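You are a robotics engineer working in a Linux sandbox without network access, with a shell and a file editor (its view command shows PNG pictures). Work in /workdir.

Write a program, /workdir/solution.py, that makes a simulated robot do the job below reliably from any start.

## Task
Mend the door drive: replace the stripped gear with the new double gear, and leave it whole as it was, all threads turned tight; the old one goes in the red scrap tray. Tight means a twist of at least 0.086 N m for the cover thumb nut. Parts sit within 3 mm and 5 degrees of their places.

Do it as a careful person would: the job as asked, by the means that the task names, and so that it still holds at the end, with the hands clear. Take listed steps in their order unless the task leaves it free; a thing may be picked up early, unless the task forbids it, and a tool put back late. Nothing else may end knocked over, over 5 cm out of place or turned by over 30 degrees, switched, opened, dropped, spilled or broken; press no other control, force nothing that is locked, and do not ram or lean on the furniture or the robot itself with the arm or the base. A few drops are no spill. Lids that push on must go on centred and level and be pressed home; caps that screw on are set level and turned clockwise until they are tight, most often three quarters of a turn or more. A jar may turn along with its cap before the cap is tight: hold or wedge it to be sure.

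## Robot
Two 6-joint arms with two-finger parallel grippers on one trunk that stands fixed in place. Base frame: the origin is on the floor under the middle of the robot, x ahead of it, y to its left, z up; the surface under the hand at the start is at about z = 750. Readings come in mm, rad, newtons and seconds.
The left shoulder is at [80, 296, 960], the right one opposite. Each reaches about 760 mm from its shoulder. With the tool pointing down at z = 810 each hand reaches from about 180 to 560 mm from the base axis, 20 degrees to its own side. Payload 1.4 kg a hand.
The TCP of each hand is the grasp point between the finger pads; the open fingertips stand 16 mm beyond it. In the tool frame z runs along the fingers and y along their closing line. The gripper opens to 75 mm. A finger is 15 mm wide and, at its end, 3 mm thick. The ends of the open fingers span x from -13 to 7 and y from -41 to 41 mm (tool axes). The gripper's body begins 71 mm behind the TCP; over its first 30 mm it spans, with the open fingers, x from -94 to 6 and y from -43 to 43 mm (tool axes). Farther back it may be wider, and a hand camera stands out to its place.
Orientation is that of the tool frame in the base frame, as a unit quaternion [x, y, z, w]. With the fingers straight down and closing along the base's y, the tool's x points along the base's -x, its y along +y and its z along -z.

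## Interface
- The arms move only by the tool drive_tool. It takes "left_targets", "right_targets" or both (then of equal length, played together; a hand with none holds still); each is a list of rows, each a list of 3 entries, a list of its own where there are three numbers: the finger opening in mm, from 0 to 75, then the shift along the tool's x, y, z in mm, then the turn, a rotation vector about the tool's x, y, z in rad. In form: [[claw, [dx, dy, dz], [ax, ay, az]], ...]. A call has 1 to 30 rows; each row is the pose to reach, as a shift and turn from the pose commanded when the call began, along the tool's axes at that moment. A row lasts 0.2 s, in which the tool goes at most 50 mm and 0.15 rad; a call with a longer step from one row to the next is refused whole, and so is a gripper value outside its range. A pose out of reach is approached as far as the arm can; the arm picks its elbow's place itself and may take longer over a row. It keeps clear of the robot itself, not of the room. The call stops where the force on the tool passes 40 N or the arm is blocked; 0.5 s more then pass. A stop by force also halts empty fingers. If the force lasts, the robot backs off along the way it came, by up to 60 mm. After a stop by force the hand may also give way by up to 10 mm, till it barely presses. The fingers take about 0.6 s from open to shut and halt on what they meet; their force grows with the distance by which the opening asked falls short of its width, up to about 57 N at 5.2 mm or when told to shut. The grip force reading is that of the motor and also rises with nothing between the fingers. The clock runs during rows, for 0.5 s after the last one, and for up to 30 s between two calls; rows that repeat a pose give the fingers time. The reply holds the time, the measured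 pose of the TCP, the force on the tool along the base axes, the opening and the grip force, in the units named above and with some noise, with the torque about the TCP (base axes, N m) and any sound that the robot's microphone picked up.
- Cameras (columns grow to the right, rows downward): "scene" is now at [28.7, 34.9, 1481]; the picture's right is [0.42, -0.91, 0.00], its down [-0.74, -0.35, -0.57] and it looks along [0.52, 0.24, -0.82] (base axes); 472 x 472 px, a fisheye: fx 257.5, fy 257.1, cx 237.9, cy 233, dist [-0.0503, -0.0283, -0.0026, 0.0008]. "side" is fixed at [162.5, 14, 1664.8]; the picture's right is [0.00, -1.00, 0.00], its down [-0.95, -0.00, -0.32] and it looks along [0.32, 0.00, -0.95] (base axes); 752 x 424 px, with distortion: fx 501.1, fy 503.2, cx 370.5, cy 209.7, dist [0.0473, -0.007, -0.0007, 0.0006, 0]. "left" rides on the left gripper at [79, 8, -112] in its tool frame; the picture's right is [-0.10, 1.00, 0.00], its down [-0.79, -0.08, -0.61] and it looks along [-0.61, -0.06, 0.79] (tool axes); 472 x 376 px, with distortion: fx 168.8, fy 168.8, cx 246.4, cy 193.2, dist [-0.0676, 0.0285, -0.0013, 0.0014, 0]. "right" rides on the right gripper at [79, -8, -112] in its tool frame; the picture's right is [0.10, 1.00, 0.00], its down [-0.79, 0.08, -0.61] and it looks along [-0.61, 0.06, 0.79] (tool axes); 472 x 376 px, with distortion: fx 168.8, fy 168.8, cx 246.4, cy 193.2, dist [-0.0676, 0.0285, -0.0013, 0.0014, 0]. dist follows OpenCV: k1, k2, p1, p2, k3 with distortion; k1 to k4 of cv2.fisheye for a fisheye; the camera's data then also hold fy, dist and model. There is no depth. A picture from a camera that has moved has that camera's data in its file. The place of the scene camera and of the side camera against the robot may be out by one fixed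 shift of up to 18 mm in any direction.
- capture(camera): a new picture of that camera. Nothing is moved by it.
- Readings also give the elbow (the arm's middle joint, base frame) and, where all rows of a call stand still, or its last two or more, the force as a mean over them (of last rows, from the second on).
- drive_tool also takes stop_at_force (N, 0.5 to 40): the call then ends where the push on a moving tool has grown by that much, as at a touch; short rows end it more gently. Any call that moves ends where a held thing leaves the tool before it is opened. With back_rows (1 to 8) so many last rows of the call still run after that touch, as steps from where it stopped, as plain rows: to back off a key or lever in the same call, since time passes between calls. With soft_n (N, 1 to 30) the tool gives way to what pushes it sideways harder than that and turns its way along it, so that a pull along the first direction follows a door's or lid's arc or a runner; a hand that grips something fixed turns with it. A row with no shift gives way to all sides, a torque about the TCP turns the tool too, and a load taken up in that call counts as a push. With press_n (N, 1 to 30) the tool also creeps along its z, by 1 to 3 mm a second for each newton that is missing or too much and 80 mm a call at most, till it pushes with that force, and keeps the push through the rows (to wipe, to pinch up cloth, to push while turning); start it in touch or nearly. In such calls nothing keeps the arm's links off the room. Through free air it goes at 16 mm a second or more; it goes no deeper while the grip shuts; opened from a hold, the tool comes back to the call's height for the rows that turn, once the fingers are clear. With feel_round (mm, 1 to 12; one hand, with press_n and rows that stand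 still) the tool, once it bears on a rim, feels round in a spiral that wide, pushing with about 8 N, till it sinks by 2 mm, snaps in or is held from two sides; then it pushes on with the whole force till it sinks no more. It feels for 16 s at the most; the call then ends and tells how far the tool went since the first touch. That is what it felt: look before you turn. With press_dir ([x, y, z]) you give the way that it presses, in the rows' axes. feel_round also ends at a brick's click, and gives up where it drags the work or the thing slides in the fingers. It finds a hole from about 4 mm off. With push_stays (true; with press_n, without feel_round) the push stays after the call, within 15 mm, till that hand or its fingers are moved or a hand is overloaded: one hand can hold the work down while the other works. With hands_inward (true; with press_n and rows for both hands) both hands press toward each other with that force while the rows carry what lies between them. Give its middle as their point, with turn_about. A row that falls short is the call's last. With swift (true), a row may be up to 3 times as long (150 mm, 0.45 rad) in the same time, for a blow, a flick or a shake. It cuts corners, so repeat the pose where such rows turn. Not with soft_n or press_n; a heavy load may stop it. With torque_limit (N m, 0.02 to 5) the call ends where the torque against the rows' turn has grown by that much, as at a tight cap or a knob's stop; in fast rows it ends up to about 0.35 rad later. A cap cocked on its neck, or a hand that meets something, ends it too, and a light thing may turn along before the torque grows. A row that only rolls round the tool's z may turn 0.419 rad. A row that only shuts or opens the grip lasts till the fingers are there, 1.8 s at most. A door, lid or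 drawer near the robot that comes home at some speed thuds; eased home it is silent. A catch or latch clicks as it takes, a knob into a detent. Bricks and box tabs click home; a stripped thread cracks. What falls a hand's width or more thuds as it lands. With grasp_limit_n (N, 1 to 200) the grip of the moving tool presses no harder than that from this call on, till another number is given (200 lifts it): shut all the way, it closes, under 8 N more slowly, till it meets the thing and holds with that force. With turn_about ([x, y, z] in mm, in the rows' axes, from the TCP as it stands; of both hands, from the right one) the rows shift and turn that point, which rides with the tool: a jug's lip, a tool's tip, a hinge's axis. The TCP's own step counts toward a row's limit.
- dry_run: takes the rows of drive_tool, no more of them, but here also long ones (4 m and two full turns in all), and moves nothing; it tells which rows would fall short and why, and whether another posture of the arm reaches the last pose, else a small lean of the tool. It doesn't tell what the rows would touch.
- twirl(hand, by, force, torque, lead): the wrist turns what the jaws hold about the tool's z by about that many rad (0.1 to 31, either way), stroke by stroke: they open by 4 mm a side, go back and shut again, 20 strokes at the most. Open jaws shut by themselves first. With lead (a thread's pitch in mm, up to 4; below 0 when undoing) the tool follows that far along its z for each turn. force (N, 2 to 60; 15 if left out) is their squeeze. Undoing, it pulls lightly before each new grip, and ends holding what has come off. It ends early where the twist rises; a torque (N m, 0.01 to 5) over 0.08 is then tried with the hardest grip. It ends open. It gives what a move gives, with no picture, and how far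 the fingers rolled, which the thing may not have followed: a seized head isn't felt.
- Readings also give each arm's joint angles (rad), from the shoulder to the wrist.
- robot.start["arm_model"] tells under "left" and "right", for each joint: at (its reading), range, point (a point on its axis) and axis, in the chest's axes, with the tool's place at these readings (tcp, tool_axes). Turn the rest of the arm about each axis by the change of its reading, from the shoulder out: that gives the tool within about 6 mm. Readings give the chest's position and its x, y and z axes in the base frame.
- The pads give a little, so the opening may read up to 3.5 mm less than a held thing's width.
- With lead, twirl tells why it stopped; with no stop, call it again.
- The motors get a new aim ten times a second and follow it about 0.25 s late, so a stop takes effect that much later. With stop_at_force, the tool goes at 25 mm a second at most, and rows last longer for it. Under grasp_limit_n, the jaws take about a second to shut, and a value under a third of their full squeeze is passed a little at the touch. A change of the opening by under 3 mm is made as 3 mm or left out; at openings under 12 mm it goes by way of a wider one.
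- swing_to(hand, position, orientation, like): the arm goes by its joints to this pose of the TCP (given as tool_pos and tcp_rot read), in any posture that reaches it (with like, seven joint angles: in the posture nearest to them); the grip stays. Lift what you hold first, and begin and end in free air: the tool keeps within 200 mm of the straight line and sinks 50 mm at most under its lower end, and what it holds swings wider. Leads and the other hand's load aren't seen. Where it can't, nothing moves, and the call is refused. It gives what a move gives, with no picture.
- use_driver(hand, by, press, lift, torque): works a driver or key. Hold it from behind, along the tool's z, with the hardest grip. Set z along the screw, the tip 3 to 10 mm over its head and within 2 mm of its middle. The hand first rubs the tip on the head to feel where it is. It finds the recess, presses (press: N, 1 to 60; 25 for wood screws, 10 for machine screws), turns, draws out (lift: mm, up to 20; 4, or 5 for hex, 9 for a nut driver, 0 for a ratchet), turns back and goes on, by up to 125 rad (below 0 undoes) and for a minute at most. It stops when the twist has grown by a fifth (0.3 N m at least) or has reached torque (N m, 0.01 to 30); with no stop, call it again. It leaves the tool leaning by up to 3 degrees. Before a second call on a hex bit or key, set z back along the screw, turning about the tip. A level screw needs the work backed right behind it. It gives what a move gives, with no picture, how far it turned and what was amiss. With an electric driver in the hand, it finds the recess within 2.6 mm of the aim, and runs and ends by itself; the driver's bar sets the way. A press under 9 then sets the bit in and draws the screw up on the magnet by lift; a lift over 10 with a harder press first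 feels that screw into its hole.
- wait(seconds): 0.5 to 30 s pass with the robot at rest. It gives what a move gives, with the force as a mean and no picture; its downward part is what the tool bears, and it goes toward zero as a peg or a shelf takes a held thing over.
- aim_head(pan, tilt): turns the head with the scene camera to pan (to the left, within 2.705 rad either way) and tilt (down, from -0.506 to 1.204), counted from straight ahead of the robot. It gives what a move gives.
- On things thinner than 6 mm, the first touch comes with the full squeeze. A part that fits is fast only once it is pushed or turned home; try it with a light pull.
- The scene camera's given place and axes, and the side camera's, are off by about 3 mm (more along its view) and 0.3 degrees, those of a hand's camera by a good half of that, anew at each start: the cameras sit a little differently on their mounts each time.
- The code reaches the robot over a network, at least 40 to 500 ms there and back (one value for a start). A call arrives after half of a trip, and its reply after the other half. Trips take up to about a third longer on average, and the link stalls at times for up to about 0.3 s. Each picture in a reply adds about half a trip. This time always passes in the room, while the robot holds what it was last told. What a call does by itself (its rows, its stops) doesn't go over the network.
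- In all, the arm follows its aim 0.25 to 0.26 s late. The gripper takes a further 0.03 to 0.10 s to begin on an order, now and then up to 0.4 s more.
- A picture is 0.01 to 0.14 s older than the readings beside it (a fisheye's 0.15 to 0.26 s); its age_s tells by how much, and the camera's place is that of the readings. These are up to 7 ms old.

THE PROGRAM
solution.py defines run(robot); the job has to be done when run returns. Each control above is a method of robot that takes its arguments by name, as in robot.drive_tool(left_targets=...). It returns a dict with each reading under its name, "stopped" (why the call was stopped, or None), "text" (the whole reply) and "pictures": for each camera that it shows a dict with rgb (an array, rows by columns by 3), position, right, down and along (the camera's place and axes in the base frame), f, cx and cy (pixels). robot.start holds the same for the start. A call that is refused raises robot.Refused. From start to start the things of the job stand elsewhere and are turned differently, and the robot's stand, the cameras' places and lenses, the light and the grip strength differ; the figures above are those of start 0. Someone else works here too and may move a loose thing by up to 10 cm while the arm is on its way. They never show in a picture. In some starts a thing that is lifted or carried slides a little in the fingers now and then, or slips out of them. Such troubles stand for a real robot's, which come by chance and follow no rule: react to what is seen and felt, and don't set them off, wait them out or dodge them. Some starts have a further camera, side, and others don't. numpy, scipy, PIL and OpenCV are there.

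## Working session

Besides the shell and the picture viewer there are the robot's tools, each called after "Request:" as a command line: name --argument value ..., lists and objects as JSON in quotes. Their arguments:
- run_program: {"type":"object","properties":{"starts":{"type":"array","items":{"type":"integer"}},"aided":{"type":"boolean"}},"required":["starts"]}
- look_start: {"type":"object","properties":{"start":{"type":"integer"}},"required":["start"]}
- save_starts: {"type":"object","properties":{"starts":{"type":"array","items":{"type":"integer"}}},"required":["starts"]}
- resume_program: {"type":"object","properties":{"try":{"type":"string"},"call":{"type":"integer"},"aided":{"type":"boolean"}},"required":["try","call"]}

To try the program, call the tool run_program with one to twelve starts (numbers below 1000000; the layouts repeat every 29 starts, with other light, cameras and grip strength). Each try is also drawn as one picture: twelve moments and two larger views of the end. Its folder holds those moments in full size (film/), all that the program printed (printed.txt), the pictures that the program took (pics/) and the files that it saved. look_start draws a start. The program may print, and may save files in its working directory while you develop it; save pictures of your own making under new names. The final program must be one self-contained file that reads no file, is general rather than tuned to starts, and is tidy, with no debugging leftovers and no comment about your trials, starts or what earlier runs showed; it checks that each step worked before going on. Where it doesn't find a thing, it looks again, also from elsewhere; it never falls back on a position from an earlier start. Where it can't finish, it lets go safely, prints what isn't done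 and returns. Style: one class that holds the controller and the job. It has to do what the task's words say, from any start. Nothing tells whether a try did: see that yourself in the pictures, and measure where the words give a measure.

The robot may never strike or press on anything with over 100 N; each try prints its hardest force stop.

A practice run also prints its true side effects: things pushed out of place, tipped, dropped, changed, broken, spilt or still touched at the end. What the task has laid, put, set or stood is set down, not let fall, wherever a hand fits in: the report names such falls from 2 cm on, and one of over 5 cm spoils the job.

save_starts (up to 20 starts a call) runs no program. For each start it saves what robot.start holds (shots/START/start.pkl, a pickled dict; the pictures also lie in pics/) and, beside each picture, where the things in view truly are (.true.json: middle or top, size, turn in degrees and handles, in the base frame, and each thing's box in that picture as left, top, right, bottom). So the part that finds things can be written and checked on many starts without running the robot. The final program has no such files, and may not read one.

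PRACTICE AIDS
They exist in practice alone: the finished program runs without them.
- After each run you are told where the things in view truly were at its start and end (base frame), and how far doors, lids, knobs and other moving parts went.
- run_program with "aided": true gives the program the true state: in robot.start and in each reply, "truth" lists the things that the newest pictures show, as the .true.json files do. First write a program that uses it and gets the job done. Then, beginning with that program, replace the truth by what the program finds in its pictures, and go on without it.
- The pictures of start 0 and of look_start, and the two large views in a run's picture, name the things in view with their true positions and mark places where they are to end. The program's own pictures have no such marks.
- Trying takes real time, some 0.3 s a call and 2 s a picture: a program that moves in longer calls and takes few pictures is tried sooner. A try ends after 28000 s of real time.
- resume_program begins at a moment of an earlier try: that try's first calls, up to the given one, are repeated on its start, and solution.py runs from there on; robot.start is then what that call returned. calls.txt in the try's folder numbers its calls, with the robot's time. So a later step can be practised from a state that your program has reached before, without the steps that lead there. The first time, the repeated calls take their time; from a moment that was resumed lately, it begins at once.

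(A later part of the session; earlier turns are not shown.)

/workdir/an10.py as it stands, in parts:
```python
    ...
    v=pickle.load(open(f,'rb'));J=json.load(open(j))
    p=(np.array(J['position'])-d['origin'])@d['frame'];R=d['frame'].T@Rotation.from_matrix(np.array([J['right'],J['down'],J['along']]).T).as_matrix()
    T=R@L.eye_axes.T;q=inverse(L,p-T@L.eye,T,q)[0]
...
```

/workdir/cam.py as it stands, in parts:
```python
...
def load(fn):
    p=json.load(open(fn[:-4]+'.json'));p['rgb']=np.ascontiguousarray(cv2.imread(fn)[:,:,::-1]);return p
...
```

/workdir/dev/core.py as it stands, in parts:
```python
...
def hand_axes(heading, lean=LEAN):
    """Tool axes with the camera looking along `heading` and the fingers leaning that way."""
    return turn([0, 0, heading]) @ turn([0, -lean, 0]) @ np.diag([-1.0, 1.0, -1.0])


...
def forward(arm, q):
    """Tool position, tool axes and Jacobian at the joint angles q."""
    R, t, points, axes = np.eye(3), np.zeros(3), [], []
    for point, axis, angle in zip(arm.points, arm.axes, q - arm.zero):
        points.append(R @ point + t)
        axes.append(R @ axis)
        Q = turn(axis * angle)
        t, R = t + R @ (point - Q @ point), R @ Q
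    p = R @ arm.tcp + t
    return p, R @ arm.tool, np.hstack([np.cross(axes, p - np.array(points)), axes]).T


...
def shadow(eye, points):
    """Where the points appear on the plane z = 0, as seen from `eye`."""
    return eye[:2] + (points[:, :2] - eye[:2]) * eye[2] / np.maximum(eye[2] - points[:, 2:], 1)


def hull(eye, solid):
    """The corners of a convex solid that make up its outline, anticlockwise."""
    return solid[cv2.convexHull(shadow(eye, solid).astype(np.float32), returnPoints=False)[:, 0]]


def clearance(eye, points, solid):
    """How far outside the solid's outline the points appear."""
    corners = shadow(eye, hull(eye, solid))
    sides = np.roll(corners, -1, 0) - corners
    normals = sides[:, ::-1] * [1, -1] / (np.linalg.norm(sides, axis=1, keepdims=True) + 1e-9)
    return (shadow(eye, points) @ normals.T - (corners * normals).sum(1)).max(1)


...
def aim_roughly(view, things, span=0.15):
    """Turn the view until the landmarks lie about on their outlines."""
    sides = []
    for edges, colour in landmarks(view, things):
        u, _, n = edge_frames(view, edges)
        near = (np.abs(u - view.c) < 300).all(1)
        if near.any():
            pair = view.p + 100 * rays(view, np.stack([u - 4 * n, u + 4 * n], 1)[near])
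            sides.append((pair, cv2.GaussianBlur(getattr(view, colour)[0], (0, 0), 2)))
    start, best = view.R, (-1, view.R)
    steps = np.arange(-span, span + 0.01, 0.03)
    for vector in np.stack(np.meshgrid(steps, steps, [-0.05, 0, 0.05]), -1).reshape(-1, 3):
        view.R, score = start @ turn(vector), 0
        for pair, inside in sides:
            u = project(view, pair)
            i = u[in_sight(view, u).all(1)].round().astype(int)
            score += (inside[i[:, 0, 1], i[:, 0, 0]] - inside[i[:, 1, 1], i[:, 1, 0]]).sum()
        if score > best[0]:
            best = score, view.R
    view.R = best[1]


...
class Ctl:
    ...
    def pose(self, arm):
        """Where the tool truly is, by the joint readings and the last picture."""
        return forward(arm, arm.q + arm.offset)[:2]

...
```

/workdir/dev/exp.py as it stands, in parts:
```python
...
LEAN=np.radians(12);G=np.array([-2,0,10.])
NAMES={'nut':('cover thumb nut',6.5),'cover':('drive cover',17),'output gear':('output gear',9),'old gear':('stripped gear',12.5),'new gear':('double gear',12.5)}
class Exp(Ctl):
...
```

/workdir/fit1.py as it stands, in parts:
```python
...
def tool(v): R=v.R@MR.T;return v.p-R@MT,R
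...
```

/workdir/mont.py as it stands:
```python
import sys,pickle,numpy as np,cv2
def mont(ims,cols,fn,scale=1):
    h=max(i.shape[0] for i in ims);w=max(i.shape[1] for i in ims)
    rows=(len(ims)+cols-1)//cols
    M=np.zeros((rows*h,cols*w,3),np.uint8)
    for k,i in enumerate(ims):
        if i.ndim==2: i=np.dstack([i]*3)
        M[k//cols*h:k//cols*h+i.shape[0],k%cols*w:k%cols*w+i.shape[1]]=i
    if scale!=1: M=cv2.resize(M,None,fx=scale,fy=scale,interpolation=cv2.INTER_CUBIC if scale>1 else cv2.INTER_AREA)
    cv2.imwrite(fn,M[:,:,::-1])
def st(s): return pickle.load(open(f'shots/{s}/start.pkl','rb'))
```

```bash
cd /workdir; cat > s3.py <<'E'
import pickle,numpy as np,sys
sys.path.insert(0,'dev')
np.set_printoptions(precision=2,suppress=True,linewidth=200)
for s in (0,3,5,8):
    J,out=pickle.load(open(f'runs/011_start{s}/log.pkl','rb'))
    t=J[:2,0]/np.linalg.norm(J[:2,0]);r=np.array([-t[1],t[0]])
    for k in 'ABCD':
        o=[x for x in out if x[0]==k][1:]
        d=np.array([x[1] for x in o]);e=np.array([x[2][:2] for x in o])-d
        print(s,k,'tan bias %.2f sd %.2f | rad bias %.2f sd %.2f | z %.2f'%((e@t).mean(),(e@t).std(),(e@r).mean(),(e@r).std(),np.mean([x[2][2] for x in o])), 'dq',np.mean([x[4] for x in o],0)*1e3)
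    print(open(f'runs/011_start{s}/printed.txt').read()[:900])
E
python3 s3.py; ls runs/010_start3/film | head -20
```

```text
0 A tan bias 0.62 sd 1.12 | rad bias 1.25 sd 1.15 | z 2.62 dq [ 3.35 -4.2  -4.86  3.31 -2.32  0.62]
0 B tan bias -2.92 sd 0.49 | rad bias 1.57 sd 0.91 | z 2.24 dq [ 0.84 -3.36 -6.75  3.32  0.97 -0.06]
0 C tan bias -3.09 sd 0.66 | rad bias 1.50 sd 0.55 | z 2.18 dq [ 2.09 -8.01  1.34 -1.37  3.97  0.63]
0 D tan bias -2.42 sd 0.78 | rad bias 0.37 sd 0.53 | z 2.30 dq [ 0.41 -4.42 -5.49  7.57  3.55 -0.47]
1798457114.7785392
3 high at [-39.81   0.36 125.66] surp [-2.26  0.01  2.66] sh 0.90 op 0.0  F [-4.5, 3.4, -1.3]
5 low at [-40.33  -3.34  97.51] surp [ 0.67 -1.51 -0.4 ] sh 0.86 op 0.0  F [-1.8, 1.0, 0.4]
down [ 0.    1.45  1.92 -3.37  0.   -0.  ] q [ 0.51  0.61  1.57  0.77  1.5  -0.24] [[ 110.59 -391.06    0.  ]
 [-114.91  -31.81 -386.42]
 [-326.9   -90.5  -240.34]
 [-235.48  -65.19   -6.7 ]
 [ -44.91  160.52    2.23]
 [   0.05  -44.01    0.01]]
A [ 0.41 -0.69] [ 2.44 -1.88  2.98] [ 5.35 -2.95 -7.7   3.5  -5.17 -3.1 ] 0.84
A [-1.38 -1.45] [ 2.4  -1.81  2.81] [ 6.01 -4.57 -4.16 -0.15 -2.51 -0.02] 0.87
A [0.94 1.24] [ 1.5  -0.82  2.8 ] [ 2.58 -3.65 -6.6   5.54 -3.71 -3.49] 0.87
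A [0.32 0.69] [ 1.36 -0.88  2.72] [ 2.9  -3.66 -6.16  5.09 -3.65 -3.17] 0.87
A [0.13 1.31] [ 1.71 -0.62  2.73] [ 2.34 -2.87 -7.45  5.64 -3.75 -3.71] 0.87
A [ 0.95 -1.49] [ 2.24 -0.4   2.63] [ 2.2  -2.64 -7.36  3.1 
3 A tan bias -1.34 sd 0.93 | rad bias 1.07 sd 0.61 | z 1.73 dq [-1.36 -0.88  0.53 -2.15  3.04 -2.46]
3 B tan bias -0.60 sd 0.44 | rad bias 1.75 sd 0.68 | z 1.55 dq [ 0.8  -0.07 -0.75 -4.97  1.84  0.85]
3 C tan bias 0.04 sd 0.93 | rad bias 1.15 sd 0.53 | z 1.48 dq [ 0.37 -4.86  7.23 -7.58  1.44  0.12]
3 D tan bias 0.01 sd 0.60 | rad bias 0.07 sd 0.61 | z 1.53 dq [-1.25  1.93 -5.05  5.78  1.18 -0.12]
1798457113.33545
3 high at [-48.46  -0.18 122.19] surp [-8.66  0.72 -0.71] sh 0.90 op 0.0  F [-5.6, 2.6, -1.4]
5 low at [-45.64   0.37  94.68] surp [-4.07 -0.03 -1.64] sh 0.89 op 0.0  F [5.8, -3.0, -0.5]
down [-0.    1.    2.29 -3.29 -0.    0.  ] q [ 0.53  0.77  1.29  0.91  1.38 -0.97] [[ 405.04 -220.95    0.  ]
 [ -58.68 -103.57 -441.33]
 [-148.14 -261.47 -249.59]
 [-120.97 -213.51   -3.57]
 [-148.65   83.33    7.41]
 [   0.03  -44.03    0.01]]
A [ 0.41 -0.69] [-1.7   3.01  2.04] [ -3.88  -2.78   4.5  -11.03   4.12  -5.11] 0.85
A [-1.38 -1.45] [-2.71  0.34  1.93] [-3.8  -3.31  4.58  0.13  2.61 -4.52] 0.82
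A [0.94 1.24] [-0.31  3.79  1.88] [-4.15  2.66 -5.97 -4.82  0.19 -6.58] 0.89
A [0.32 0.69] [-1.02  1.26  1.84] [-2.22 -2.07  2.3  -2.8   1.79 -5.33] 0.83
A [0.13 1.31] [0.16 3.17 1.74] [-3.35  4.7  -9.83  0.53  1.17 -4.75] 0.85
A [ 0.95 -1.49] [-0.28  0.95  1.71] [-0.32  1.83 -3.96  3.
5 A tan bias -0.28 sd 1.05 | rad bias 0.21 sd 1.23 | z 0.80 dq [ 0.03  0.58  1.11 -1.91  1.21 -0.31]
5 B tan bias -0.07 sd 0.66 | rad bias 1.46 sd 0.75 | z 0.77 dq [  0.13  -2.01   5.85 -12.78  -1.94  -2.24]
5 C tan bias 0.68 sd 0.84 | rad bias 0.88 sd 1.19 | z 0.77 dq [  3.09  -5.16  11.37 -12.61   0.32   0.62]
5 D tan bias 1.65 sd 0.78 | rad bias -0.83 sd 0.68 | z 0.75 dq [ 0.72  1.44 -0.83  3.9  -0.77 -1.64]
1798457114.9452229
3 high at [-41.8    5.03 121.32] surp [-4.26  6.65 -2.68] sh 0.98 op 0.0  F [-5.0, 3.4, 0.2]
5 low at [-43.17   0.99  94.11] surp [-0.99  0.71 -1.1 ] sh 0.90 op 0.0  F [1.9, 0.9, -1.0]
down [-0.    1.11  2.16 -3.27  0.   -0.  ] q [ 0.55  0.74  1.33  0.83  1.51 -0.18] [[ 110.45 -440.56    0.  ]
 [-115.59  -28.42 -434.14]
 [-299.8   -73.7  -250.55]
 [-237.21  -58.32   -6.69]
 [ -40.18  161.71    2.01]
 [  -0.04  -44.02   -0.01]]
A [ 0.41 -0.69] [0.61 1.64 0.86] [-1.29 -1.25  3.92 -7.89  2.71 -0.76] 0.89
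A [-1.38 -1.45] [-0.38  1.1   0.79] [-0.16 -2.5   7.53 -7.56  6.86  2.4 ] 0.87
A [0.94 1.24] [0.36 0.64 0.9 ] [-0.78 -2.81  6.59 -8.6   5.13  2.06] 0.87
A [0.32 0.69] [1.9  0.44 0.92] [-1.62  0.21  1.01 -6.8   0.68 -0.83] 0.88
A [0.13 1.31] [1.47 0.25 0.87] [-2.57  0.95  0.42 -4.94  0.09 -1.76] 0.88
A [ 0.95 -1.49] [-0.3  -0.2   0.76] [ 0.74  2.16 -1.31  3.35 -0.81 -0.47]
8 A tan bias 0.52 sd 0.90 | rad bias 0.86 sd 0.58 | z 0.49 dq [ 1.4   0.49 -0.05 -3.75 -0.05  0.95]
8 B tan bias -0.03 sd 0.49 | rad bias 1.73 sd 0.34 | z 0.33 dq [  1.67  -1.07   2.08 -10.76   0.95   0.13]
8 C tan bias 0.19 sd 0.37 | rad bias 1.65 sd 0.30 | z 0.26 dq [ 2.81 -2.2   3.23 -8.54  0.07  1.02]
8 D tan bias 0.78 sd 0.85 | rad bias 0.21 sd 0.39 | z 0.41 dq [-0.79  1.61 -1.94  0.02 -0.72  0.16]
1798457115.09292
3 high at [-44.76   4.16 119.92] surp [-5.09  4.66 -2.28] sh 0.89 op 0.0  F [0.0, 0.2, 1.7]
5 low at [-39.48  -0.61  98.12] surp [-0.16  0.24 -0.12] sh 0.86 op 0.0  F [-0.1, -0.1, 2.1]
down [-0.    1.82  1.89 -3.71 -0.    0.  ] q [ 0.63  0.36  1.94  0.6   1.53 -0.17] [[  60.17 -340.92    0.  ]
 [-117.5   -20.25 -326.16]
 [-359.23  -61.89 -228.63]
 [-240.71  -41.47   -6.85]
 [ -28.56  164.      1.42]
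 [   0.    -43.95    0.  ]]
A [ 0.41 -0.69] [ 1.58 -0.22  0.47] [-1.62  3.11 -3.57 -2.02 -1.94  0.55] 0.85
A [-1.38 -1.45] [-1.47 -1.07  0.56] [ 3.12 -3.45  4.99  0.39 -0.2   1.3 ] 0.86
A [0.94 1.24] [ 2.61 -0.23  0.51] [-0.41  1.52 -1.76 -7.95 -0.48 -0.17] 0.87
A [0.32 0.69] [ 1.45 -0.51  0.49] [ 0.5   2.36 -2.52 -1.81  0.3   0.54] 0.84
A [0.13 1.31] [ 1.41 -0.48  0.52] [-1.94  1.14 -1.55 -3.54  0.37 -0.02] 0.84
A [ 0.95 -1.49] [ 0.56 -0.96  0.49] [ 2.85  1.68 -1.22 -0.91 -1
00_385s.png
01_408s.png
02_408s.png
03_430s.png
04_454s.png
05_454s.png
06_479s.png
07_479s.png
08_504s.png
09_535s.png
10_535s.png
11_554s.png
```

View /workdir/runs/010_start3/film.png

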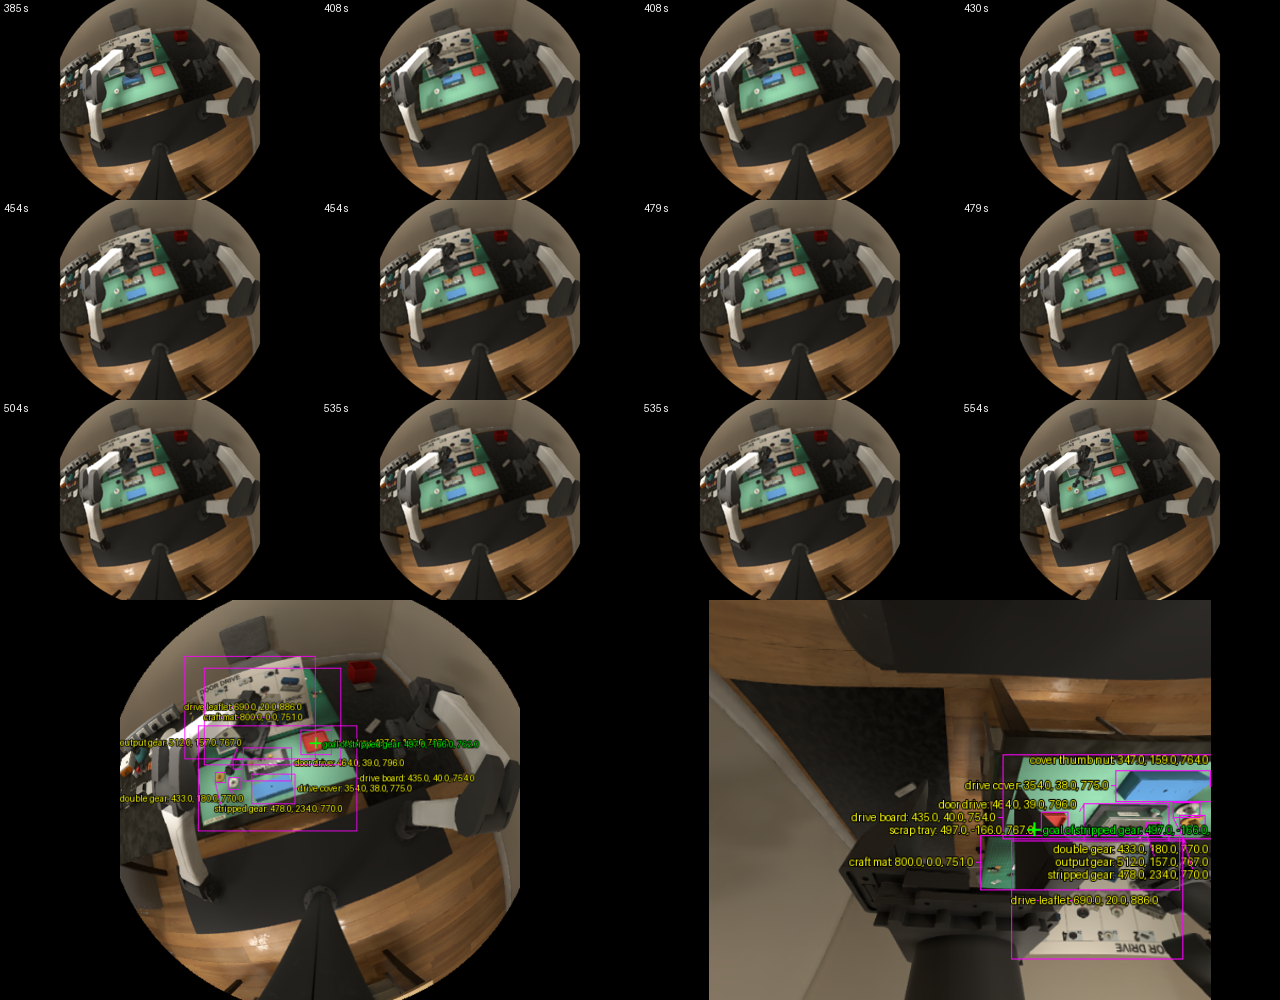

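```bash
cd /workdir; cat > dev/job.py <<'E'
"""Mends the door drive: nut, cover and gears off, the new double gear in, all back on, the old gear into the tray.

The arms are soft and their readings are off by degrees, so every hand picture is fitted to the outlines of
the board and the drive. That gives the hand's true pose. All poses are in the board's frame: the origin is on
its top, x runs along it and y away from the robot. Lengths are in mm, angles in rad.
"""
from types import SimpleNamespace

import cv2
import numpy as np
from scipy.spatial.transform import Rotation

UP = np.array([0.0, 0.0, 1.0])
BOARD_TOP = 758.0
JOINTS = [0, 1, 3, 4, 5, 6]
JOINT_FRICTION = np.array([0.005, 0.015, 0.010, 0.008, 0.005, 0.006])
BEND_RANGE = np.array([1.0, 0.7, 0.7, 0.7, 0.7, 2.5])
LEANS = np.radians([12, 19, 26, 33, 40])
STUD_TOP = 76.0
THREAD_PITCH = 0.8
TWIST = 0.15


def block(x, y, low, high):
    return np.array([[i * x, j * y, z] for i in (-1, 1) for j in (-1, 1) for z in (low, high)], float)


def drum(radius, low, high):
    return np.array([[radius * np.cos(a), radius * np.sin(a), z]
                     for a in np.arange(24) * np.pi / 12 for z in (low, high)])


# A thing's shape is a list of convex solids. A part also has: its seat on the drive, its height when it rests
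# on the tip of its shaft, where on it the fingers go, how wide it is there, the opening and the squeeze for it.
DOUBLE_GEAR = dict(shape=[drum(18.8, 0, 5), drum(7.5, 5, 12), drum(6, 12, 25)], colour="plain", radius=19,
                   seat=(-25, 0, 36), perch=62.0, grip=20, width=11.7, claw=32, squeeze=57)
THINGS = {
    "board": dict(shape=[block(300, 128, -0.01, 0)], colour="green"),
    "drive": dict(shape=[block(85.8, 42, 0, 8.7), block(68, 27, 8, 32), block(63.5, 22.5, 32, 35.3)], colour="plain"),
    "works": dict(shape=[drum(8, 36, 48) - [51, 0, 0], drum(2, 36, 62) - [25, 0, 0], drum(3, 36, 77),
                         drum(8, 36, 48) + [24, 0, 0], block(10, 10, 8, 32) - [45, 33, 0]], seat=(0, 0, 0)),
    "tray": dict(shape=[block(48, 43, 0, 18)], colour="red"),
    "cover": dict(shape=[block(68, 27, 0, 33.5)], colour="blue",
                  seat=(0, 0, 33), perch=44.5, grip=19, width=54, claw=75, squeeze=20),
    "nut": dict(shape=[drum(8.8, 0, 13)], colour="plain", radius=9,
                seat=(0, 0, 67), perch=STUD_TOP, grip=10, width=16.7, claw=38, squeeze=30),
    "output gear": dict(shape=[drum(16.8, 0, 5), drum(6, 5, 18)], colour="plain", radius=17,
                        seat=(0, 0, 43), perch=STUD_TOP, grip=14, width=12, claw=32, squeeze=57),
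    "old gear": DOUBLE_GEAR,
    "new gear": DOUBLE_GEAR,
}


class Trouble(Exception):
    """A step can't be done."""


class Dropped(Trouble):
    """A part has left the fingers."""


# ---------------------------------------------------------------- geometry

def turn(vector):
    return cv2.Rodrigues(np.asarray(vector, float))[0]


def turn_of(matrix):
    return Rotation.from_matrix(matrix).as_rotvec()


def spin(yaw):
    return turn([0, 0, yaw])


def yaw_of(matrix):
    return np.arctan2(matrix[1, 0], matrix[0, 0])


def wrap(angle, period=2 * np.pi):
    return (angle + period / 2) % period - period / 2


def hand_axes(heading, lean):
    """Tool axes with the camera looking along `heading` and the fingers leaning that way."""
    return spin(heading) @ turn([0, -lean, 0]) @ np.diag([-1.0, 1.0, -1.0])


def heading_of(tool):
    return np.arctan2(-tool[0, 1], tool[1, 1])


def make_thing(name):
    thing = SimpleNamespace(name=name, p=None, R=np.eye(3), radius=None, mounted=False)
    vars(thing).update(THINGS[name])
    return thing


def placed(thing):
    return [solid @ thing.R.T + thing.p for solid in thing.shape]


def lattice(xs, ys, zs):
    return np.stack(np.meshgrid(xs, ys, zs), -1).reshape(-1, 3).astype(float)


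def finger_points(opening, side):
    """Points on one finger, in the tool's frame."""
    z = np.array([17, 5, -8, -20, -44, -68])
    back, thick = np.interp(-z, [-17, 68], [-13, -70]), np.interp(-z, [-17, 20, 68], [4, 16, 30])
    return np.concatenate([lattice([b, b / 2, 8], side * (opening / 2 + np.array([0, t])), [h])
                           for h, b, t in zip(z, back, thick)])


def hand_points(opening):
    """Points on the fingers, the gripper's body and its camera, in the tool's frame."""
    return np.concatenate([finger_points(opening, -1), finger_points(opening, 1),
                           lattice(np.linspace(-94, 20, 6), np.linspace(-44, 44, 5), [-71]),
                           lattice([55, 79, 103], [-30, 0, 30], [-90, -125])])


def gap(points, thing):
    """How far the points stay from the boxes round a thing's solids."""
    local = (points - thing.p) @ thing.R
    return min(np.linalg.norm(np.maximum(0, np.maximum(s.min(0) - local, local - s.max(0))), axis=-1).min()
               for s in thing.shape)


# ---------------------------------------------------------------- kinematics

def forward(arm, q):
    """Tool position, tool axes and Jacobian at the joint angles q."""
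    R, t, points, axes = np.eye(3), np.zeros(3), [], []
    for point, axis, angle in zip(arm.points, arm.axes, q - arm.zero):
        points.append(R @ point + t)
        axes.append(R @ axis)
        Q = turn(axis * angle)
        t, R = t + R @ (point - Q @ point), R @ Q
    p = R @ arm.tcp + t
    return p, R @ arm.tool, np.hstack([np.cross(axes, p - np.array(points)), axes]).T


def inverse(arm, p, R, q, limits=(-9, 9)):
    """Joint angles near q that give the pose, and by how much they miss it. At a limit the tool's lean gives."""
    weight = np.array([1, 1, 1, 80, 80, 80.0])
    q = np.clip(q, *limits)
    for _ in range(30):
        at, axes, J = forward(arm, q)
        miss, J = np.r_[p - at, turn_of(R @ axes.T)] * weight, J * weight[:, None]
        free = np.ones(6, bool)
        for _ in range(3):
            step = np.linalg.solve((J * free).T @ (J * free) + 2 * np.eye(6), (J * free).T @ miss)
            free &= ~((q <= limits[0]) & (step < 0) | (q >= limits[1]) & (step > 0))
        if np.abs(step).max() < 1e-5:
            break
        q = np.clip(q + step * min(1, 0.3 / np.abs(step).max()), *limits)
    return q, np.abs(miss).max()


def likeness(postures, others):
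    return np.exp(-0.5 * (((postures[..., None, :] - others) / BEND_RANGE) ** 2).sum(-1))


def bend(arm, q):
    """How far the true joint angles lie from the readings q, by the pictures so far."""
    return (arm.bend_mean + likeness(q, arm.postures) @ arm.bend_weights
            + arm.bend_rest * np.exp(-0.5 * (((q - arm.bend_at) / BEND_RANGE / 0.25) ** 2).sum()))


def learn_bend(arm, offset, lasting):
    """Take in an offset seen at the present posture; one that isn't lasting counts until the next one."""
    if lasting:
        arm.postures, arm.offsets = np.vstack([arm.postures, arm.q]), np.vstack([arm.offsets, offset])
        arm.bend_mean = arm.offsets.mean(0)
        arm.bend_weights = np.linalg.solve(likeness(arm.postures, arm.postures) + 0.02 * np.eye(len(arm.postures)),
                                           arm.offsets - arm.bend_mean)
    arm.bend_at = arm.q
    arm.bend_rest = arm.bend_rest + offset - bend(arm, arm.q)


def true_pose(arm, q):
    return forward(arm, q + bend(arm, q))[:2]


def solve(arm, p, R, q, margin=0.0):
    """Joint readings near q at which the tool truly has the pose, and by how much they miss it."""
    for _ in range(2):
        offset = bend(arm, q)
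        q, miss = inverse(arm, p, R, q + offset, arm.limits + offset + [[margin], [-margin]])
        q = q - offset
    return q, miss


def radial(arm, p):
    """The heading that points from the arm's shoulder to p."""
    return np.arctan2(*(p - arm.points[0])[1::-1])


def posture(arm, p, R, margin=0.0):
    """As `solve`, for a pose anywhere."""
    q = inverse(arm, p, hand_axes(radial(arm, p), LEANS[1]), arm.zero, arm.limits)[0]
    return solve(arm, p, R, q, margin)


def reaches(arm, p, R):
    return posture(arm, p, R, 0.04)[1] < 0.3


# ---------------------------------------------------------------- pictures

def make_view(picture):
    """A picture with its camera and, for each colour, a map of where it is and one whose edges are sharp."""
    rgb = picture["rgb"].astype(np.float32)
    soft = cv2.GaussianBlur(rgb, (0, 0), 0.8) + 6
    log = np.log(soft)
    gr, gb = log[..., 1] - log[..., 0], log[..., 1] - log[..., 2]
    green = np.minimum.reduce([(gr - 0.1) / 0.15, gb / 0.1, (0.8 - gr) / 0.15, (soft[..., 1] - 40) / 20]).clip(0, 1)
    blue = np.minimum((gr - gb - 0.25) / 0.2, (0.02 - gb) / 0.1).clip(0, 1)
    red = np.minimum((-gr - 0.35) / 0.2, (0.55 - gb) / 0.2).clip(0, 1)
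    excess = rgb @ np.float32([-0.62, 1, -0.38])
    axes = np.array([picture["right"], picture["down"], picture["along"]]).T
    return SimpleNamespace(
        rgb=rgb, log=log, green=(green, excess), plain=(1 - green, -excess), blue=(blue, rgb[..., 2] - rgb[..., 1]),
        red=(red, rgb[..., 0] - rgb[..., 1]), free=np.ones(rgb.shape[:2], np.uint8),
        p=np.array(picture["position"], float), R=Rotation.from_matrix(axes).as_matrix(),
        f=np.array([picture["f"], picture.get("fy", picture["f"])]), c=np.array([picture["cx"], picture["cy"]]),
        dist=np.array(picture.get("dist", np.zeros(5)), float), fisheye=picture.get("model") == "fisheye")


def project(view, points):
    X, k = (np.asarray(points, float) - view.p) @ view.R, view.dist
    if view.fisheye:
        r = np.hypot(X[..., 0], X[..., 1]) + 1e-9
        a = np.arctan2(r, X[..., 2])
        gain = a * (1 + k[0] * a ** 2 + k[1] * a ** 4 + k[2] * a ** 6 + k[3] * a ** 8) / r
        u, unseen = X[..., :2] * gain[..., None], a > 1.1
    else:
        z = np.maximum(X[..., 2], 1e-3)
        x, y = X[..., 0] / z, X[..., 1] / z
        r2 = x * x + y * y
        gain = 1 + r2 * (k[0] + r2 * (k[1] + r2 * k[4]))
        u = np.stack([x * gain + 2 * k[2] * x * y + k[3] * (r2 + 2 * x * x),
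                      y * gain + k[2] * (r2 + 2 * y * y) + 2 * k[3] * x * y], -1)
        unseen = r2 > 4
    return np.where(unseen[..., None], 20.0, u) * view.f + view.c


def sample(image, pixels):
    grid = pixels.reshape(len(pixels), -1, 2).astype(np.float32)
    values = cv2.remap(image, grid[..., 0], grid[..., 1], cv2.INTER_CUBIC, borderMode=cv2.BORDER_REPLICATE)
    return values.reshape(pixels.shape[:-1] + image.shape[2:])


def in_sight(view, pixels):
    h, w = view.free.shape
    i = np.clip(pixels.round().astype(int), 0, [w - 1, h - 1])
    return (pixels > 3).all(-1) & (pixels < [w - 4, h - 4]).all(-1) & (view.free[i[..., 1], i[..., 0]] > 0)


def mask_out(view, points):
    pixels = project(view, points)
    pixels = pixels[np.abs(pixels).max(1) < 2000]
    if len(pixels) > 2:
        cv2.fillConvexPoly(view.free, cv2.convexHull(pixels.round().astype(np.int32)), 0)


def plan(view, colour, xs, ys, z):
    """A colour's map as if seen from straight above at height z: the points, the map and what is in sight."""
    points = lattice(xs, ys, [z]).reshape(len(ys), len(xs), 3)
    pixels = project(view, points)
    seen = in_sight(view, pixels)
    return points, sample(getattr(view, colour)[0], pixels).clip(0, 1) * seen, seen


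def shadow(eye, points):
    """Where the points appear on the plane z = 0, as seen from `eye`."""
    return eye[:2] + (points[..., :2] - eye[:2]) * eye[2] / np.maximum(eye[2] - points[..., 2:], 1)


def hull(eye, solid):
    """The corners of a convex solid that make up its outline, anticlockwise."""
    return solid[cv2.convexHull(shadow(eye, solid).astype(np.float32), returnPoints=False)[:, 0]]


def clearance(eye, points, solid):
    """How far outside the solid's outline the points appear."""
    corners = shadow(eye, hull(eye, solid))
    sides = np.roll(corners, -1, 0) - corners
    normals = sides[:, ::-1] * [1, -1] / (np.linalg.norm(sides, axis=1, keepdims=True) + 1e-9)
    return (shadow(eye, points) @ normals.T - (corners * normals).sum(1)).max(-1)


def outline(view, thing, others, step):
    """Points and tangents along a thing's outline, where it is in sight and no other thing is in line with it."""
    solids, parts = placed(thing), []
    rivals = [(solid, 1) for solid in solids] + [(solid, 3) for other in others for solid in placed(other)]
    for solid in solids:
        corners = hull(view.p, solid)
        corners = np.vstack([corners, corners[:1]])
        run = np.r_[0, np.cumsum(np.linalg.norm(np.diff(shadow(view.p, corners), axis=0), axis=1))]
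        at = np.arange(step / 2, run[-1], step)
        a, b = (np.column_stack([np.interp(at + s, run, column) for column in corners.T]) for s in (-0.2, 0.2))
        keep = in_sight(view, project(view, a))
        for rival, margin in rivals:
            if rival is not solid:
                keep &= clearance(view.p, a, rival) > margin
        parts.append(np.stack([(a + b) / 2, b - a], 1)[keep])
    return np.concatenate(parts)


def edge_frames(view, edges):
    u = project(view, edges[:, 0])
    t = project(view, edges[:, 0] + edges[:, 1]) - u
    t /= np.linalg.norm(t, axis=1, keepdims=True) + 1e-9
    return u, t, t[:, ::-1] * [-1, 1]


def find_edges(view, edges, colour, reach):
    """Where the colour falls off across the model's edges: their points, and the pixels and normals found."""
    if not len(edges):
        return np.zeros((0, 3)), np.zeros((0, 2)), np.zeros((0, 2))
    inside, sharp = getattr(view, colour)
    u, t, n = edge_frames(view, edges)
    s = np.arange(-reach - 1.5, reach + 1.51, 0.5)
    profile = sample(inside, u[:, None] + s[:, None] * n[:, None])
    fall, s = profile[:, :-6] - profile[:, 6:], s[3:-3]
    best = np.argmax(fall * (1 - 0.3 * np.abs(s) / reach), 1)
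    e, s = u + s[best, None] * n, np.arange(-2.5, 2.51, 0.5)
    for _ in range(3):
        line = e[:, None] + s[:, None] * n[:, None]
        profile = sum(sample(sharp, line + k * t[:, None]) for k in (-1, 0, 1)) / 3
        slope = np.maximum(-np.diff(profile), 0) ** 2 + 1e-9
        e = e + (slope @ (s[1:] - 0.25) / slope.sum(1))[:, None] * n
    found = (fall[np.arange(len(u)), best] > 0.45) & (profile[:, :2].mean(1) - profile[:, -2:].mean(1) > 8)
    found &= in_sight(view, e)
    return edges[found, 0], e[found], n[found]


def fit(residual, x, steps, stiffness, scale):
    """Robust Gauss-Newton fit from x, drawn towards zero; gives the solution and its residuals."""
    stiffness = np.diag(stiffness)
    for _ in range(4):
        r = residual(x)
        J = np.array([(residual(x + d) - r) / d.sum() for d in np.diag(steps)]).T
        w = 1 / (1 + (r / scale) ** 2)
        x = x - np.linalg.solve(J.T @ (J * w[:, None]) + stiffness, J.T @ (w * r) + stiffness @ x)
    return x, residual(x)


def fit_thing(view, thing, others, free_height=False):
    """Shift and turn a thing until its outline lies on the picture's edges; gives the share of it that does."""
    p, R, x = thing.p, thing.R, np.zeros(4)
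    stiffness = [1e-3, 1e-3, 1e-3 if free_height else 1e6, 1e9 if thing.radius else 1]
    for reach, scale in ((8, 3), (4, 1.5), (2, 0.8), (2, 0.8)):
        edges = outline(view, thing, others, 1.5 if thing.radius else 4)
        if thing.colour == "plain":
            edges = edges[clearance(view.p, edges[:, 0], THINGS["board"]["shape"][0]) < -3]
        points, e, n = find_edges(view, edges, thing.colour, reach)
        if len(points) < 8:
            return 0
        local = (points - thing.p) @ thing.R

        def residual(x):
            thing.p, thing.R = p + x[:3], spin(x[3]) @ R
            return ((project(view, local @ thing.R.T + thing.p) - e) * n).sum(1)

        x, r = fit(residual, x, [1e-2, 1e-2, 1e-2, 1e-4], stiffness, scale)
    spread = np.linalg.eigvalsh(n.T @ n)[0]
    return (np.abs(r) < 1.5).sum() / len(edges) if spread > 1.5 else 0


def round_guesses(view, thing, others):
    """Places on the board where a patch of a round thing's size and colour lies."""
    step = 2.0
    points, plain, seen = plan(view, "plain", np.arange(-330, 331, step), np.arange(-160, 161, step), 4)
    seen &= clearance(view.p, points, THINGS["board"]["shape"][0]) < -3
    for solid in (solid for other in others for solid in placed(other)):
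        seen &= clearance(view.p, points, solid) > 2
    reach = np.arange(-40, 41, step)
    away = np.hypot(*np.meshgrid(reach, reach))
    zones = away < 0.8 * thing.radius, (away > thing.radius + 4) & (away < thing.radius + 12)

    def mean(image, zone):
        count = cv2.filter2D(seen.astype(float), -1, zone.astype(float))
        return cv2.filter2D(image * seen.astype(float), -1, zone.astype(float)) / np.maximum(count, 0.4 * zone.sum())

    score = mean(plain, zones[0]) + mean(1 - plain, zones[1]) - 1
    light = sample(view.log, project(view, points))
    red, green, blue = (mean(light[..., i] - light[seen & (plain < 0.1), i].mean(), zones[0]) for i in range(3))
    tan = red - blue > 0.55
    score *= {"old gear": tan, "output gear": ~tan & (green < -0.4), "new gear": ~tan & (green > -0.4),
              "nut": ~tan}[thing.name]
    for _ in range(3):
        best = np.unravel_index(score.argmax(), score.shape)
        if score[best] < 0.4:
            break
        yield points[best] * [1, 1, 0], thing.R
        score[np.linalg.norm(points - points[best], axis=-1) < 2 * thing.radius] = 0


def box_guesses(view, thing, base):
    """The place and turn of the largest patch of a thing's colour over the board."""
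    z = base + 0.7 * thing.shape[0][:, 2].max()
    points, colour, _ = plan(view, thing.colour, np.arange(-310, 311, 2), np.arange(-140, 131, 2), z)
    patches = cv2.morphologyEx((colour > 0.5).astype(np.uint8), cv2.MORPH_OPEN, np.ones((5, 5), np.uint8))
    count, labels, stats, _ = cv2.connectedComponentsWithStats(patches)
    for label in 1 + np.argsort(-stats[1:, cv2.CC_STAT_AREA])[:2]:
        (x, y), (a, b), angle = cv2.minAreaRect(points[labels == label, :2].astype(np.float32))
        yaw = wrap(np.radians(angle) + (a < b) * np.pi / 2, np.pi)
        for turned in (yaw, wrap(yaw + np.pi / 2, np.pi)):
            yield np.array([x, y, base]), spin(turned)


def find_board(view):
    """The place and turn of the largest green oblong of the board's size ahead of the robot."""
    step, best = 8.0, (-1, None, None)
    points, green, _ = plan(view, "green", np.arange(-100, 1100, step), np.arange(-700, 700, step), 0)
    grid = np.stack(np.meshgrid(*[np.arange(-360, 361, step)] * 2), -1)
    for yaw in np.radians(np.arange(-180, 0, 2)):
        outside = (np.abs(grid @ spin(yaw)[:2, :2]) - [300, 128]).max(-1)
        kernel = np.select([outside < -40, outside < 0, outside < 30], [0.5, 1, -1], 0)
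        score = cv2.filter2D(green, -1, kernel, borderType=cv2.BORDER_CONSTANT) / kernel.clip(0).sum()
        if score.max() > best[0]:
            best = score.max(), points[np.unravel_index(score.argmax(), score.shape)], spin(yaw)
    return best


def landmarks(view, things):
    """The outlines of the board and of the drive, each with the colour inside it."""
    for name, step in (("board", 8), ("drive", 3.5)):
        others = [thing for thing in things if thing.name not in (name, "board")]
        thing = next(thing for thing in things if thing.name == name)
        yield thing, outline(view, thing, others, step)


def aim_roughly(view, things):
    """Turn the view until the landmarks lie about on their outlines."""
    sides = []
    for thing, edges in landmarks(view, things):
        outward = np.cross(edges[:, 1], UP)
        outward *= np.linalg.norm(edges[:, :1] - view.p, axis=-1) / (np.linalg.norm(outward, axis=1)[:, None] + 1e-9)
        pairs = np.stack([edges[:, 0] - 0.03 * outward, edges[:, 0] + 0.03 * outward], 1)
        sides.append((pairs, cv2.GaussianBlur(getattr(view, thing.colour)[0], (0, 0), 2)))
    start, best = view.R, (-1, view.R)
    steps = np.arange(-0.18, 0.19, 0.03)
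    for vector in lattice(steps, steps, steps[2:-2:2]):
        view.R, score = start @ turn(vector), 0
        for pairs, inside in sides:
            u = project(view, pairs)
            i = u[in_sight(view, u).all(1)].round().astype(int)
            score += (inside[i[:, 0, 1], i[:, 0, 0]] - inside[i[:, 1, 1], i[:, 1, 0]]).sum()
        if score > best[0]:
            best = score, view.R
    view.R = best[1]


def fit_view(view, things, trust, drive_play):
    """Fit the view's pose, and the drive's on the board, to the landmarks; gives the share of them that agree."""
    drive = next(thing for thing in things if thing.name == "drive")
    p, R, centre, axes, x = view.p, view.R, drive.p, drive.R, np.zeros(9)
    stiffness = [0.02 * trust] * 3 + [400 * trust] * 3 + [k / drive_play ** 2 for k in (0.5, 0.5, 5e3)]
    for reach, scale in ((12, 4), (7, 2), (4, 1), (2, 0.4), (2, 0.3)):
        marks = list(landmarks(view, things))
        found = [find_edges(view, edges, thing.colour, reach) for thing, edges in marks]
        if sum(len(points) for points, _, _ in found) < 25:
            return 0, 0
        (fixed, _, _), (points, _, _) = found
        e, n = (np.concatenate([part[i] for part in found]) for i in (1, 2))
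        local, bias = (points - drive.p) @ drive.R, np.r_[np.full(len(fixed), 0.2), np.full(len(points), -0.2)]

        def residual(x):
            view.p, view.R = p + x[:3], turn(x[3:6]) @ R
            drive.p, drive.R = centre + [x[6], x[7], 0], spin(x[8]) @ axes
            return ((project(view, np.vstack([fixed, local @ drive.R.T + drive.p])) - e) * n).sum(1) + bias

        x, r = fit(residual, x, [1e-2] * 3 + [1e-4] * 3 + [1e-2, 1e-2, 1e-4], stiffness, scale)
    good = np.abs(r) < 0.7
    sought = [len(edges) for _, edges in marks]
    return good.sum() / sum(sought), good[len(fixed):].sum() / sought[1] if sought[1] > 15 else 1
E
cat > dev/t_scene.py <<'E'
import sys,json,glob,pickle,time;sys.path.insert(0,'/workdir/dev');sys.path.insert(0,'/workdir')
from job import *
from mont import st,mont
np.set_printoptions(precision=1,suppress=True,linewidth=200)
def truth(s):
    T={}
    for f in glob.glob(f'/workdir/shots/{s}/pics/*.true.json'):
        for t in json.load(open(f))['things']: T[t['name']]=t
    return T
if __name__=='__main__':
  for s in range(32):
    S=st(s);T=truth(s);v=make_view(S['pictures']['scene']);v.p=v.p-[0,0,758];t0=time.time()
    sc,p,R=find_board(v);b=make_thing('board');b.p,b.R=p,R
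    sh=fit_thing(v,b,[],True)
    tb=T['drive board'];o=f"{s} {sc:.2f} {p-tb['centre']+[0,0,754]} {np.degrees(yaw_of(R))-tb['yaw']:.0f} | {sh:.2f} {b.p-tb['centre']+[0,0,754]} {np.degrees(yaw_of(b.R))-tb['yaw']:.1f}"
    v.p,v.R=(v.p-b.p)@b.R,b.R.T@v.R
    D=lambda n:(np.array(T[n]['centre'])-tb['centre'])@spin(np.radians(tb['yaw'])) if n in T else np.full(3,np.nan)
    known=[]
    for n,k,base in(('cover','drive cover',33),('tray','scrap tray',0),('new gear','double gear',0)):
        t=make_thing(n);res=None
        for t.p,t.R in (round_guesses(v,t,known) if t.radius else box_guesses(v,t,base)):
            sh=fit_thing(v,t,known if t.radius else [])
            if sh>.5: res=sh;break
        if res: 
            o+=f" | {n} {sh:.2f} {(t.p-D(k))[:2]} {np.degrees(yaw_of(t.R)):.0f}";known.append(t)
            if n=='cover': d=make_thing('drive');d.p=t.p*[1,1,0];d.R=t.R;known.append(d)
        else: o+=f' | {n} NO'
    print(o,'%.1fs'%(time.time()-t0))
E
python3 dev/t_scene.py
```

```text
0 0.45 [-9. -1.  0.] -1 | 0.64 [-7.2  0.6  6.2] 0.3 | cover 0.92 [1.4 1.9] 1 | tray NO | new gear 1.00 [-0.9  2. ] 0 0.4s
1 0.47 [-50.  87.   0.] -47 | 0.29 [-36.5  95.6 -30.3] -45.8 | cover 0.99 [74.1 47.4] 46 | tray NO | new gear 0.73 [  69.7 -149.8] 0 0.3s
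2 0.46 [-26.  95.   0.] -43 | 0.27 [-27.9 104.5   7.2] -44.7 | cover 0.91 [88.4 30.4] 46 | tray NO | new gear 1.00 [ 129.2 -105.4] -0 0.3s
3 0.55 [ 1. 12.  0.] -2 | 0.41 [-2.5  5.6 12. ] -0.0 | cover 0.99 [-0.4  1.1] -0 | tray NO | new gear 0.90 [-0.8  1.1] -0 0.4s
4 0.45 [7. 6. 0.] -1 | 0.56 [6.6 5.3 8.1] -0.1 | cover 0.69 [5.8 0.6] -1 | tray NO | new gear 1.00 [ 1.6 -0.6] -0 0.4s
5 0.46 [20. 34.  0.] 7 | 0.32 [12.5  2.8 47.3] 4.0 | cover 0.78 [-19.9 -13.8] -2 | tray NO | new gear 1.00 [-3.5 -1.3] 0 0.4s
6 0.60 [28.  3.  0.] 7 | 0.38 [13.2  1.4 15.3] 4.2 | cover 0.90 [  1.1 -12.4] -4 | tray 0.88 [  5.7 -26.9] -2 | new gear 1.00 [2.7 4.3] -0 0.4s
7 0.56 [15.  6.  0.] -1 | 0.61 [11.2  7.   7.4] -0.1 | cover 0.90 [3.  0.8] 0 | tray 0.76 [7.4 1.7] 1 | new gear 1.00 [1.8 1.8] -0 0.4s
8 0.46 [-58.  95.   0.] -45 | 0.28 [-40.9  87.1 -40.5] -44.9 | cover 0.98 [59.9 48.8] 45 | tray NO | new gear 1.00 [ 86.3 -76.3] 0 0.4s
9 0.45 [-1. 15.  0.] 7 | 0.41 [-9.   5.   8.6] -0.0 | cover 0.73 [0.1 0.9] 1 | tray NO | new gear 1.00 [0.8 1.3] 0 0.3s
10 0.56 [-5. 10.  0.] -1 | 0.62 [-4.3  7.9  8.4] 0.0 | cover 0.92 [0.8 1.8] 1 | tray 0.65 [6.6 1.5] 0 | new gear 1.00 [-0.   0.9] -0 0.3s
11 0.46 [-49. 223.   0.] -67 | 0.13 [-34.6 231.2 -24.7] -66.6 | cover NO | tray NO | new gear 1.00 [ 274.6 -130.6] -0 0.3s
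12 0.45 [ 7. -9.  0.] -1 | 0.55 [ 4.1 -7.7  5. ] -0.1 | cover 0.56 [3.6 1.1] -0 | tray NO | new gear 1.00 [0.1 1.5] -0 0.3s
13 0.46 [15.  6.  0.] 1 | 0.62 [12.7  0.8  5.8] 0.3 | cover 0.87 [2.5 0.9] 1 | tray NO | new gear 0.93 [1.3 0.7] 0 0.3s
14 0.51 [31. -2.  0.] 7 | 0.32 [ 11.8 -11.4  52. ] 3.4 | cover 0.57 [-11.4 -12.6] 1 | tray NO | new gear 0.82 [-4.5 -9.1] 0 0.4s
15 0.48 [20. 18.  0.] 5 | 0.33 [ 5.5 -1.7 44.1] 3.3 | cover 0.76 [ -8.  -12.4] -2 | tray NO | new gear 1.00 [-3.8  1.6] -0 0.3s
16 0.36 [-1.  2.  0.] 2 | 0.48 [ 8.6  7.7 -9.4] 0.1 | cover 0.97 [-11.1   7. ] -0 | tray NO | new gear 0.87 [-229.3 -246.5] -0 0.3s
17 0.47 [-42. 127.   0.] -43 | 0.23 [-41.1 129.4 -13.4] -44.8 | cover 1.00 [105.3  32.6] 45 | tray NO | new gear 0.84 [193.8 -78.3] 0 0.3s
18 0.51 [20. 28.  0.] 7 | 0.35 [10.   4.6 24.6] 3.8 | cover 0.87 [ -6.  -14.5] -3 | tray 0.62 [nan nan] 87 | new gear 0.78 [ -0.9 -13.7] -0 0.4s
19 0.60 [-13.   6.   0.] 0 | 0.64 [-5.2 -2.   8.7] 0.0 | cover 0.99 [0.8 1. ] 0 | tray NO | new gear 0.76 [  -0.  -155.4] -0 0.3s
20 0.48 [-18. 111.   0.] -43 | 0.26 [-28.1 122.3  31.5] -45.1 | cover 0.58 [102.4  24. ] 49 | tray NO | new gear 1.00 [ 191.2 -100. ] -0 0.3s
21 0.46 [31. 14.  0.] 5 | 0.31 [13.7 -4.2 37.4] 4.0 | cover 0.74 [ -6.8 -15.3] -4 | tray NO | new gear 1.00 [1.2 2.3] 0 0.4s
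22 0.59 [  3. -10.   0.] -2 | 0.63 [-2.7 -2.1 12.5] 0.1 | cover 0.64 [-36.2   1.1] 1 | tray NO | new gear 0.76 [  15.1 -174.1] -0 0.3s
23 0.45 [-9. -1.  0.] -1 | 0.57 [-5.  -2.7 -1.9] -0.2 | cover 0.76 [4.  2.2] -0 | tray NO | new gear 1.00 [1.8 2.4] 0 0.3s
24 0.50 [ 4. 18.  0.] -1 | 0.60 [12.3  8.7  1.4] 0.0 | cover 0.76 [5.2 2.2] -0 | tray NO | new gear 1.00 [0.  2.6] -0 0.3s
25 0.56 [-9. 22.  0.] -9 | 0.22 [ 18.   32.6 -25.6] -6.1 | cover 1.00 [ 20.7 -15.8] 6 | tray 0.62 [25.9  9.3] 6 | new gear 0.84 [  0.1 -41. ] -0 0.3s
26 0.40 [ 7. 50.  0.] -2 | 0.45 [-35.   74.1  83.2] -0.3 | cover 0.51 [ 79.8 -19. ] -4 | tray NO | new gear 1.00 [68.4 -6.8] 0 0.3s
27 0.51 [-9. -2.  0.] 1 | 0.53 [-8.9 -2.   7. ] 0.2 | cover 0.83 [2.  1.8] 1 | tray NO | new gear 1.00 [1.1 1.3] -0 0.3s
28 0.55 [-1. -1.  0.] 1 | 0.58 [-1.1 -2.5  1.8] 0.0 | cover 0.95 [4.3 3.1] 1 | tray 0.76 [4.5 1.7] 2 | new gear 1.00 [2.2 1.8] 0 0.3s
29 0.47 [23. 23.  0.] 3 | 0.39 [23.  18.5  8.1] 0.3 | cover 0.83 [  2. -27.] 1 | tray NO | new gear 1.00 [  0.7 -27.5] 0 0.3s
30 0.44 [-26. 127.   0.] -45 | 0.27 [-19.8 127.9  -4.4] -44.3 | cover 0.97 [104.2  33.3] 45 | tray NO | new gear 0.84 [ 104.2 -155.9] -0 0.3s
31 0.46 [-50. 111.   0.] -45 | 0.29 [-29.  108.2 -57.8] -45.1 | cover 0.86 [84.3 50.8] 46 | tray NO | new gear 0.78 [116.4 -97.5] 0 0.3s
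```

```bash
cd /workdir; cat > s4.py <<'E'
import sys;sys.path.insert(0,'dev')
from t_scene import *
ims=[]
for s in (1,5,16,26,11,29):
    v=make_view(st(s)['pictures']['scene']);ims+=[v.rgb.astype(np.uint8),(np.dstack([v.red[0],v.green[0],v.blue[0]])*255).astype(np.uint8)]
mont(ims,4,'v/a.png')
E
python3 s4.py
```

```text
(no output)
```

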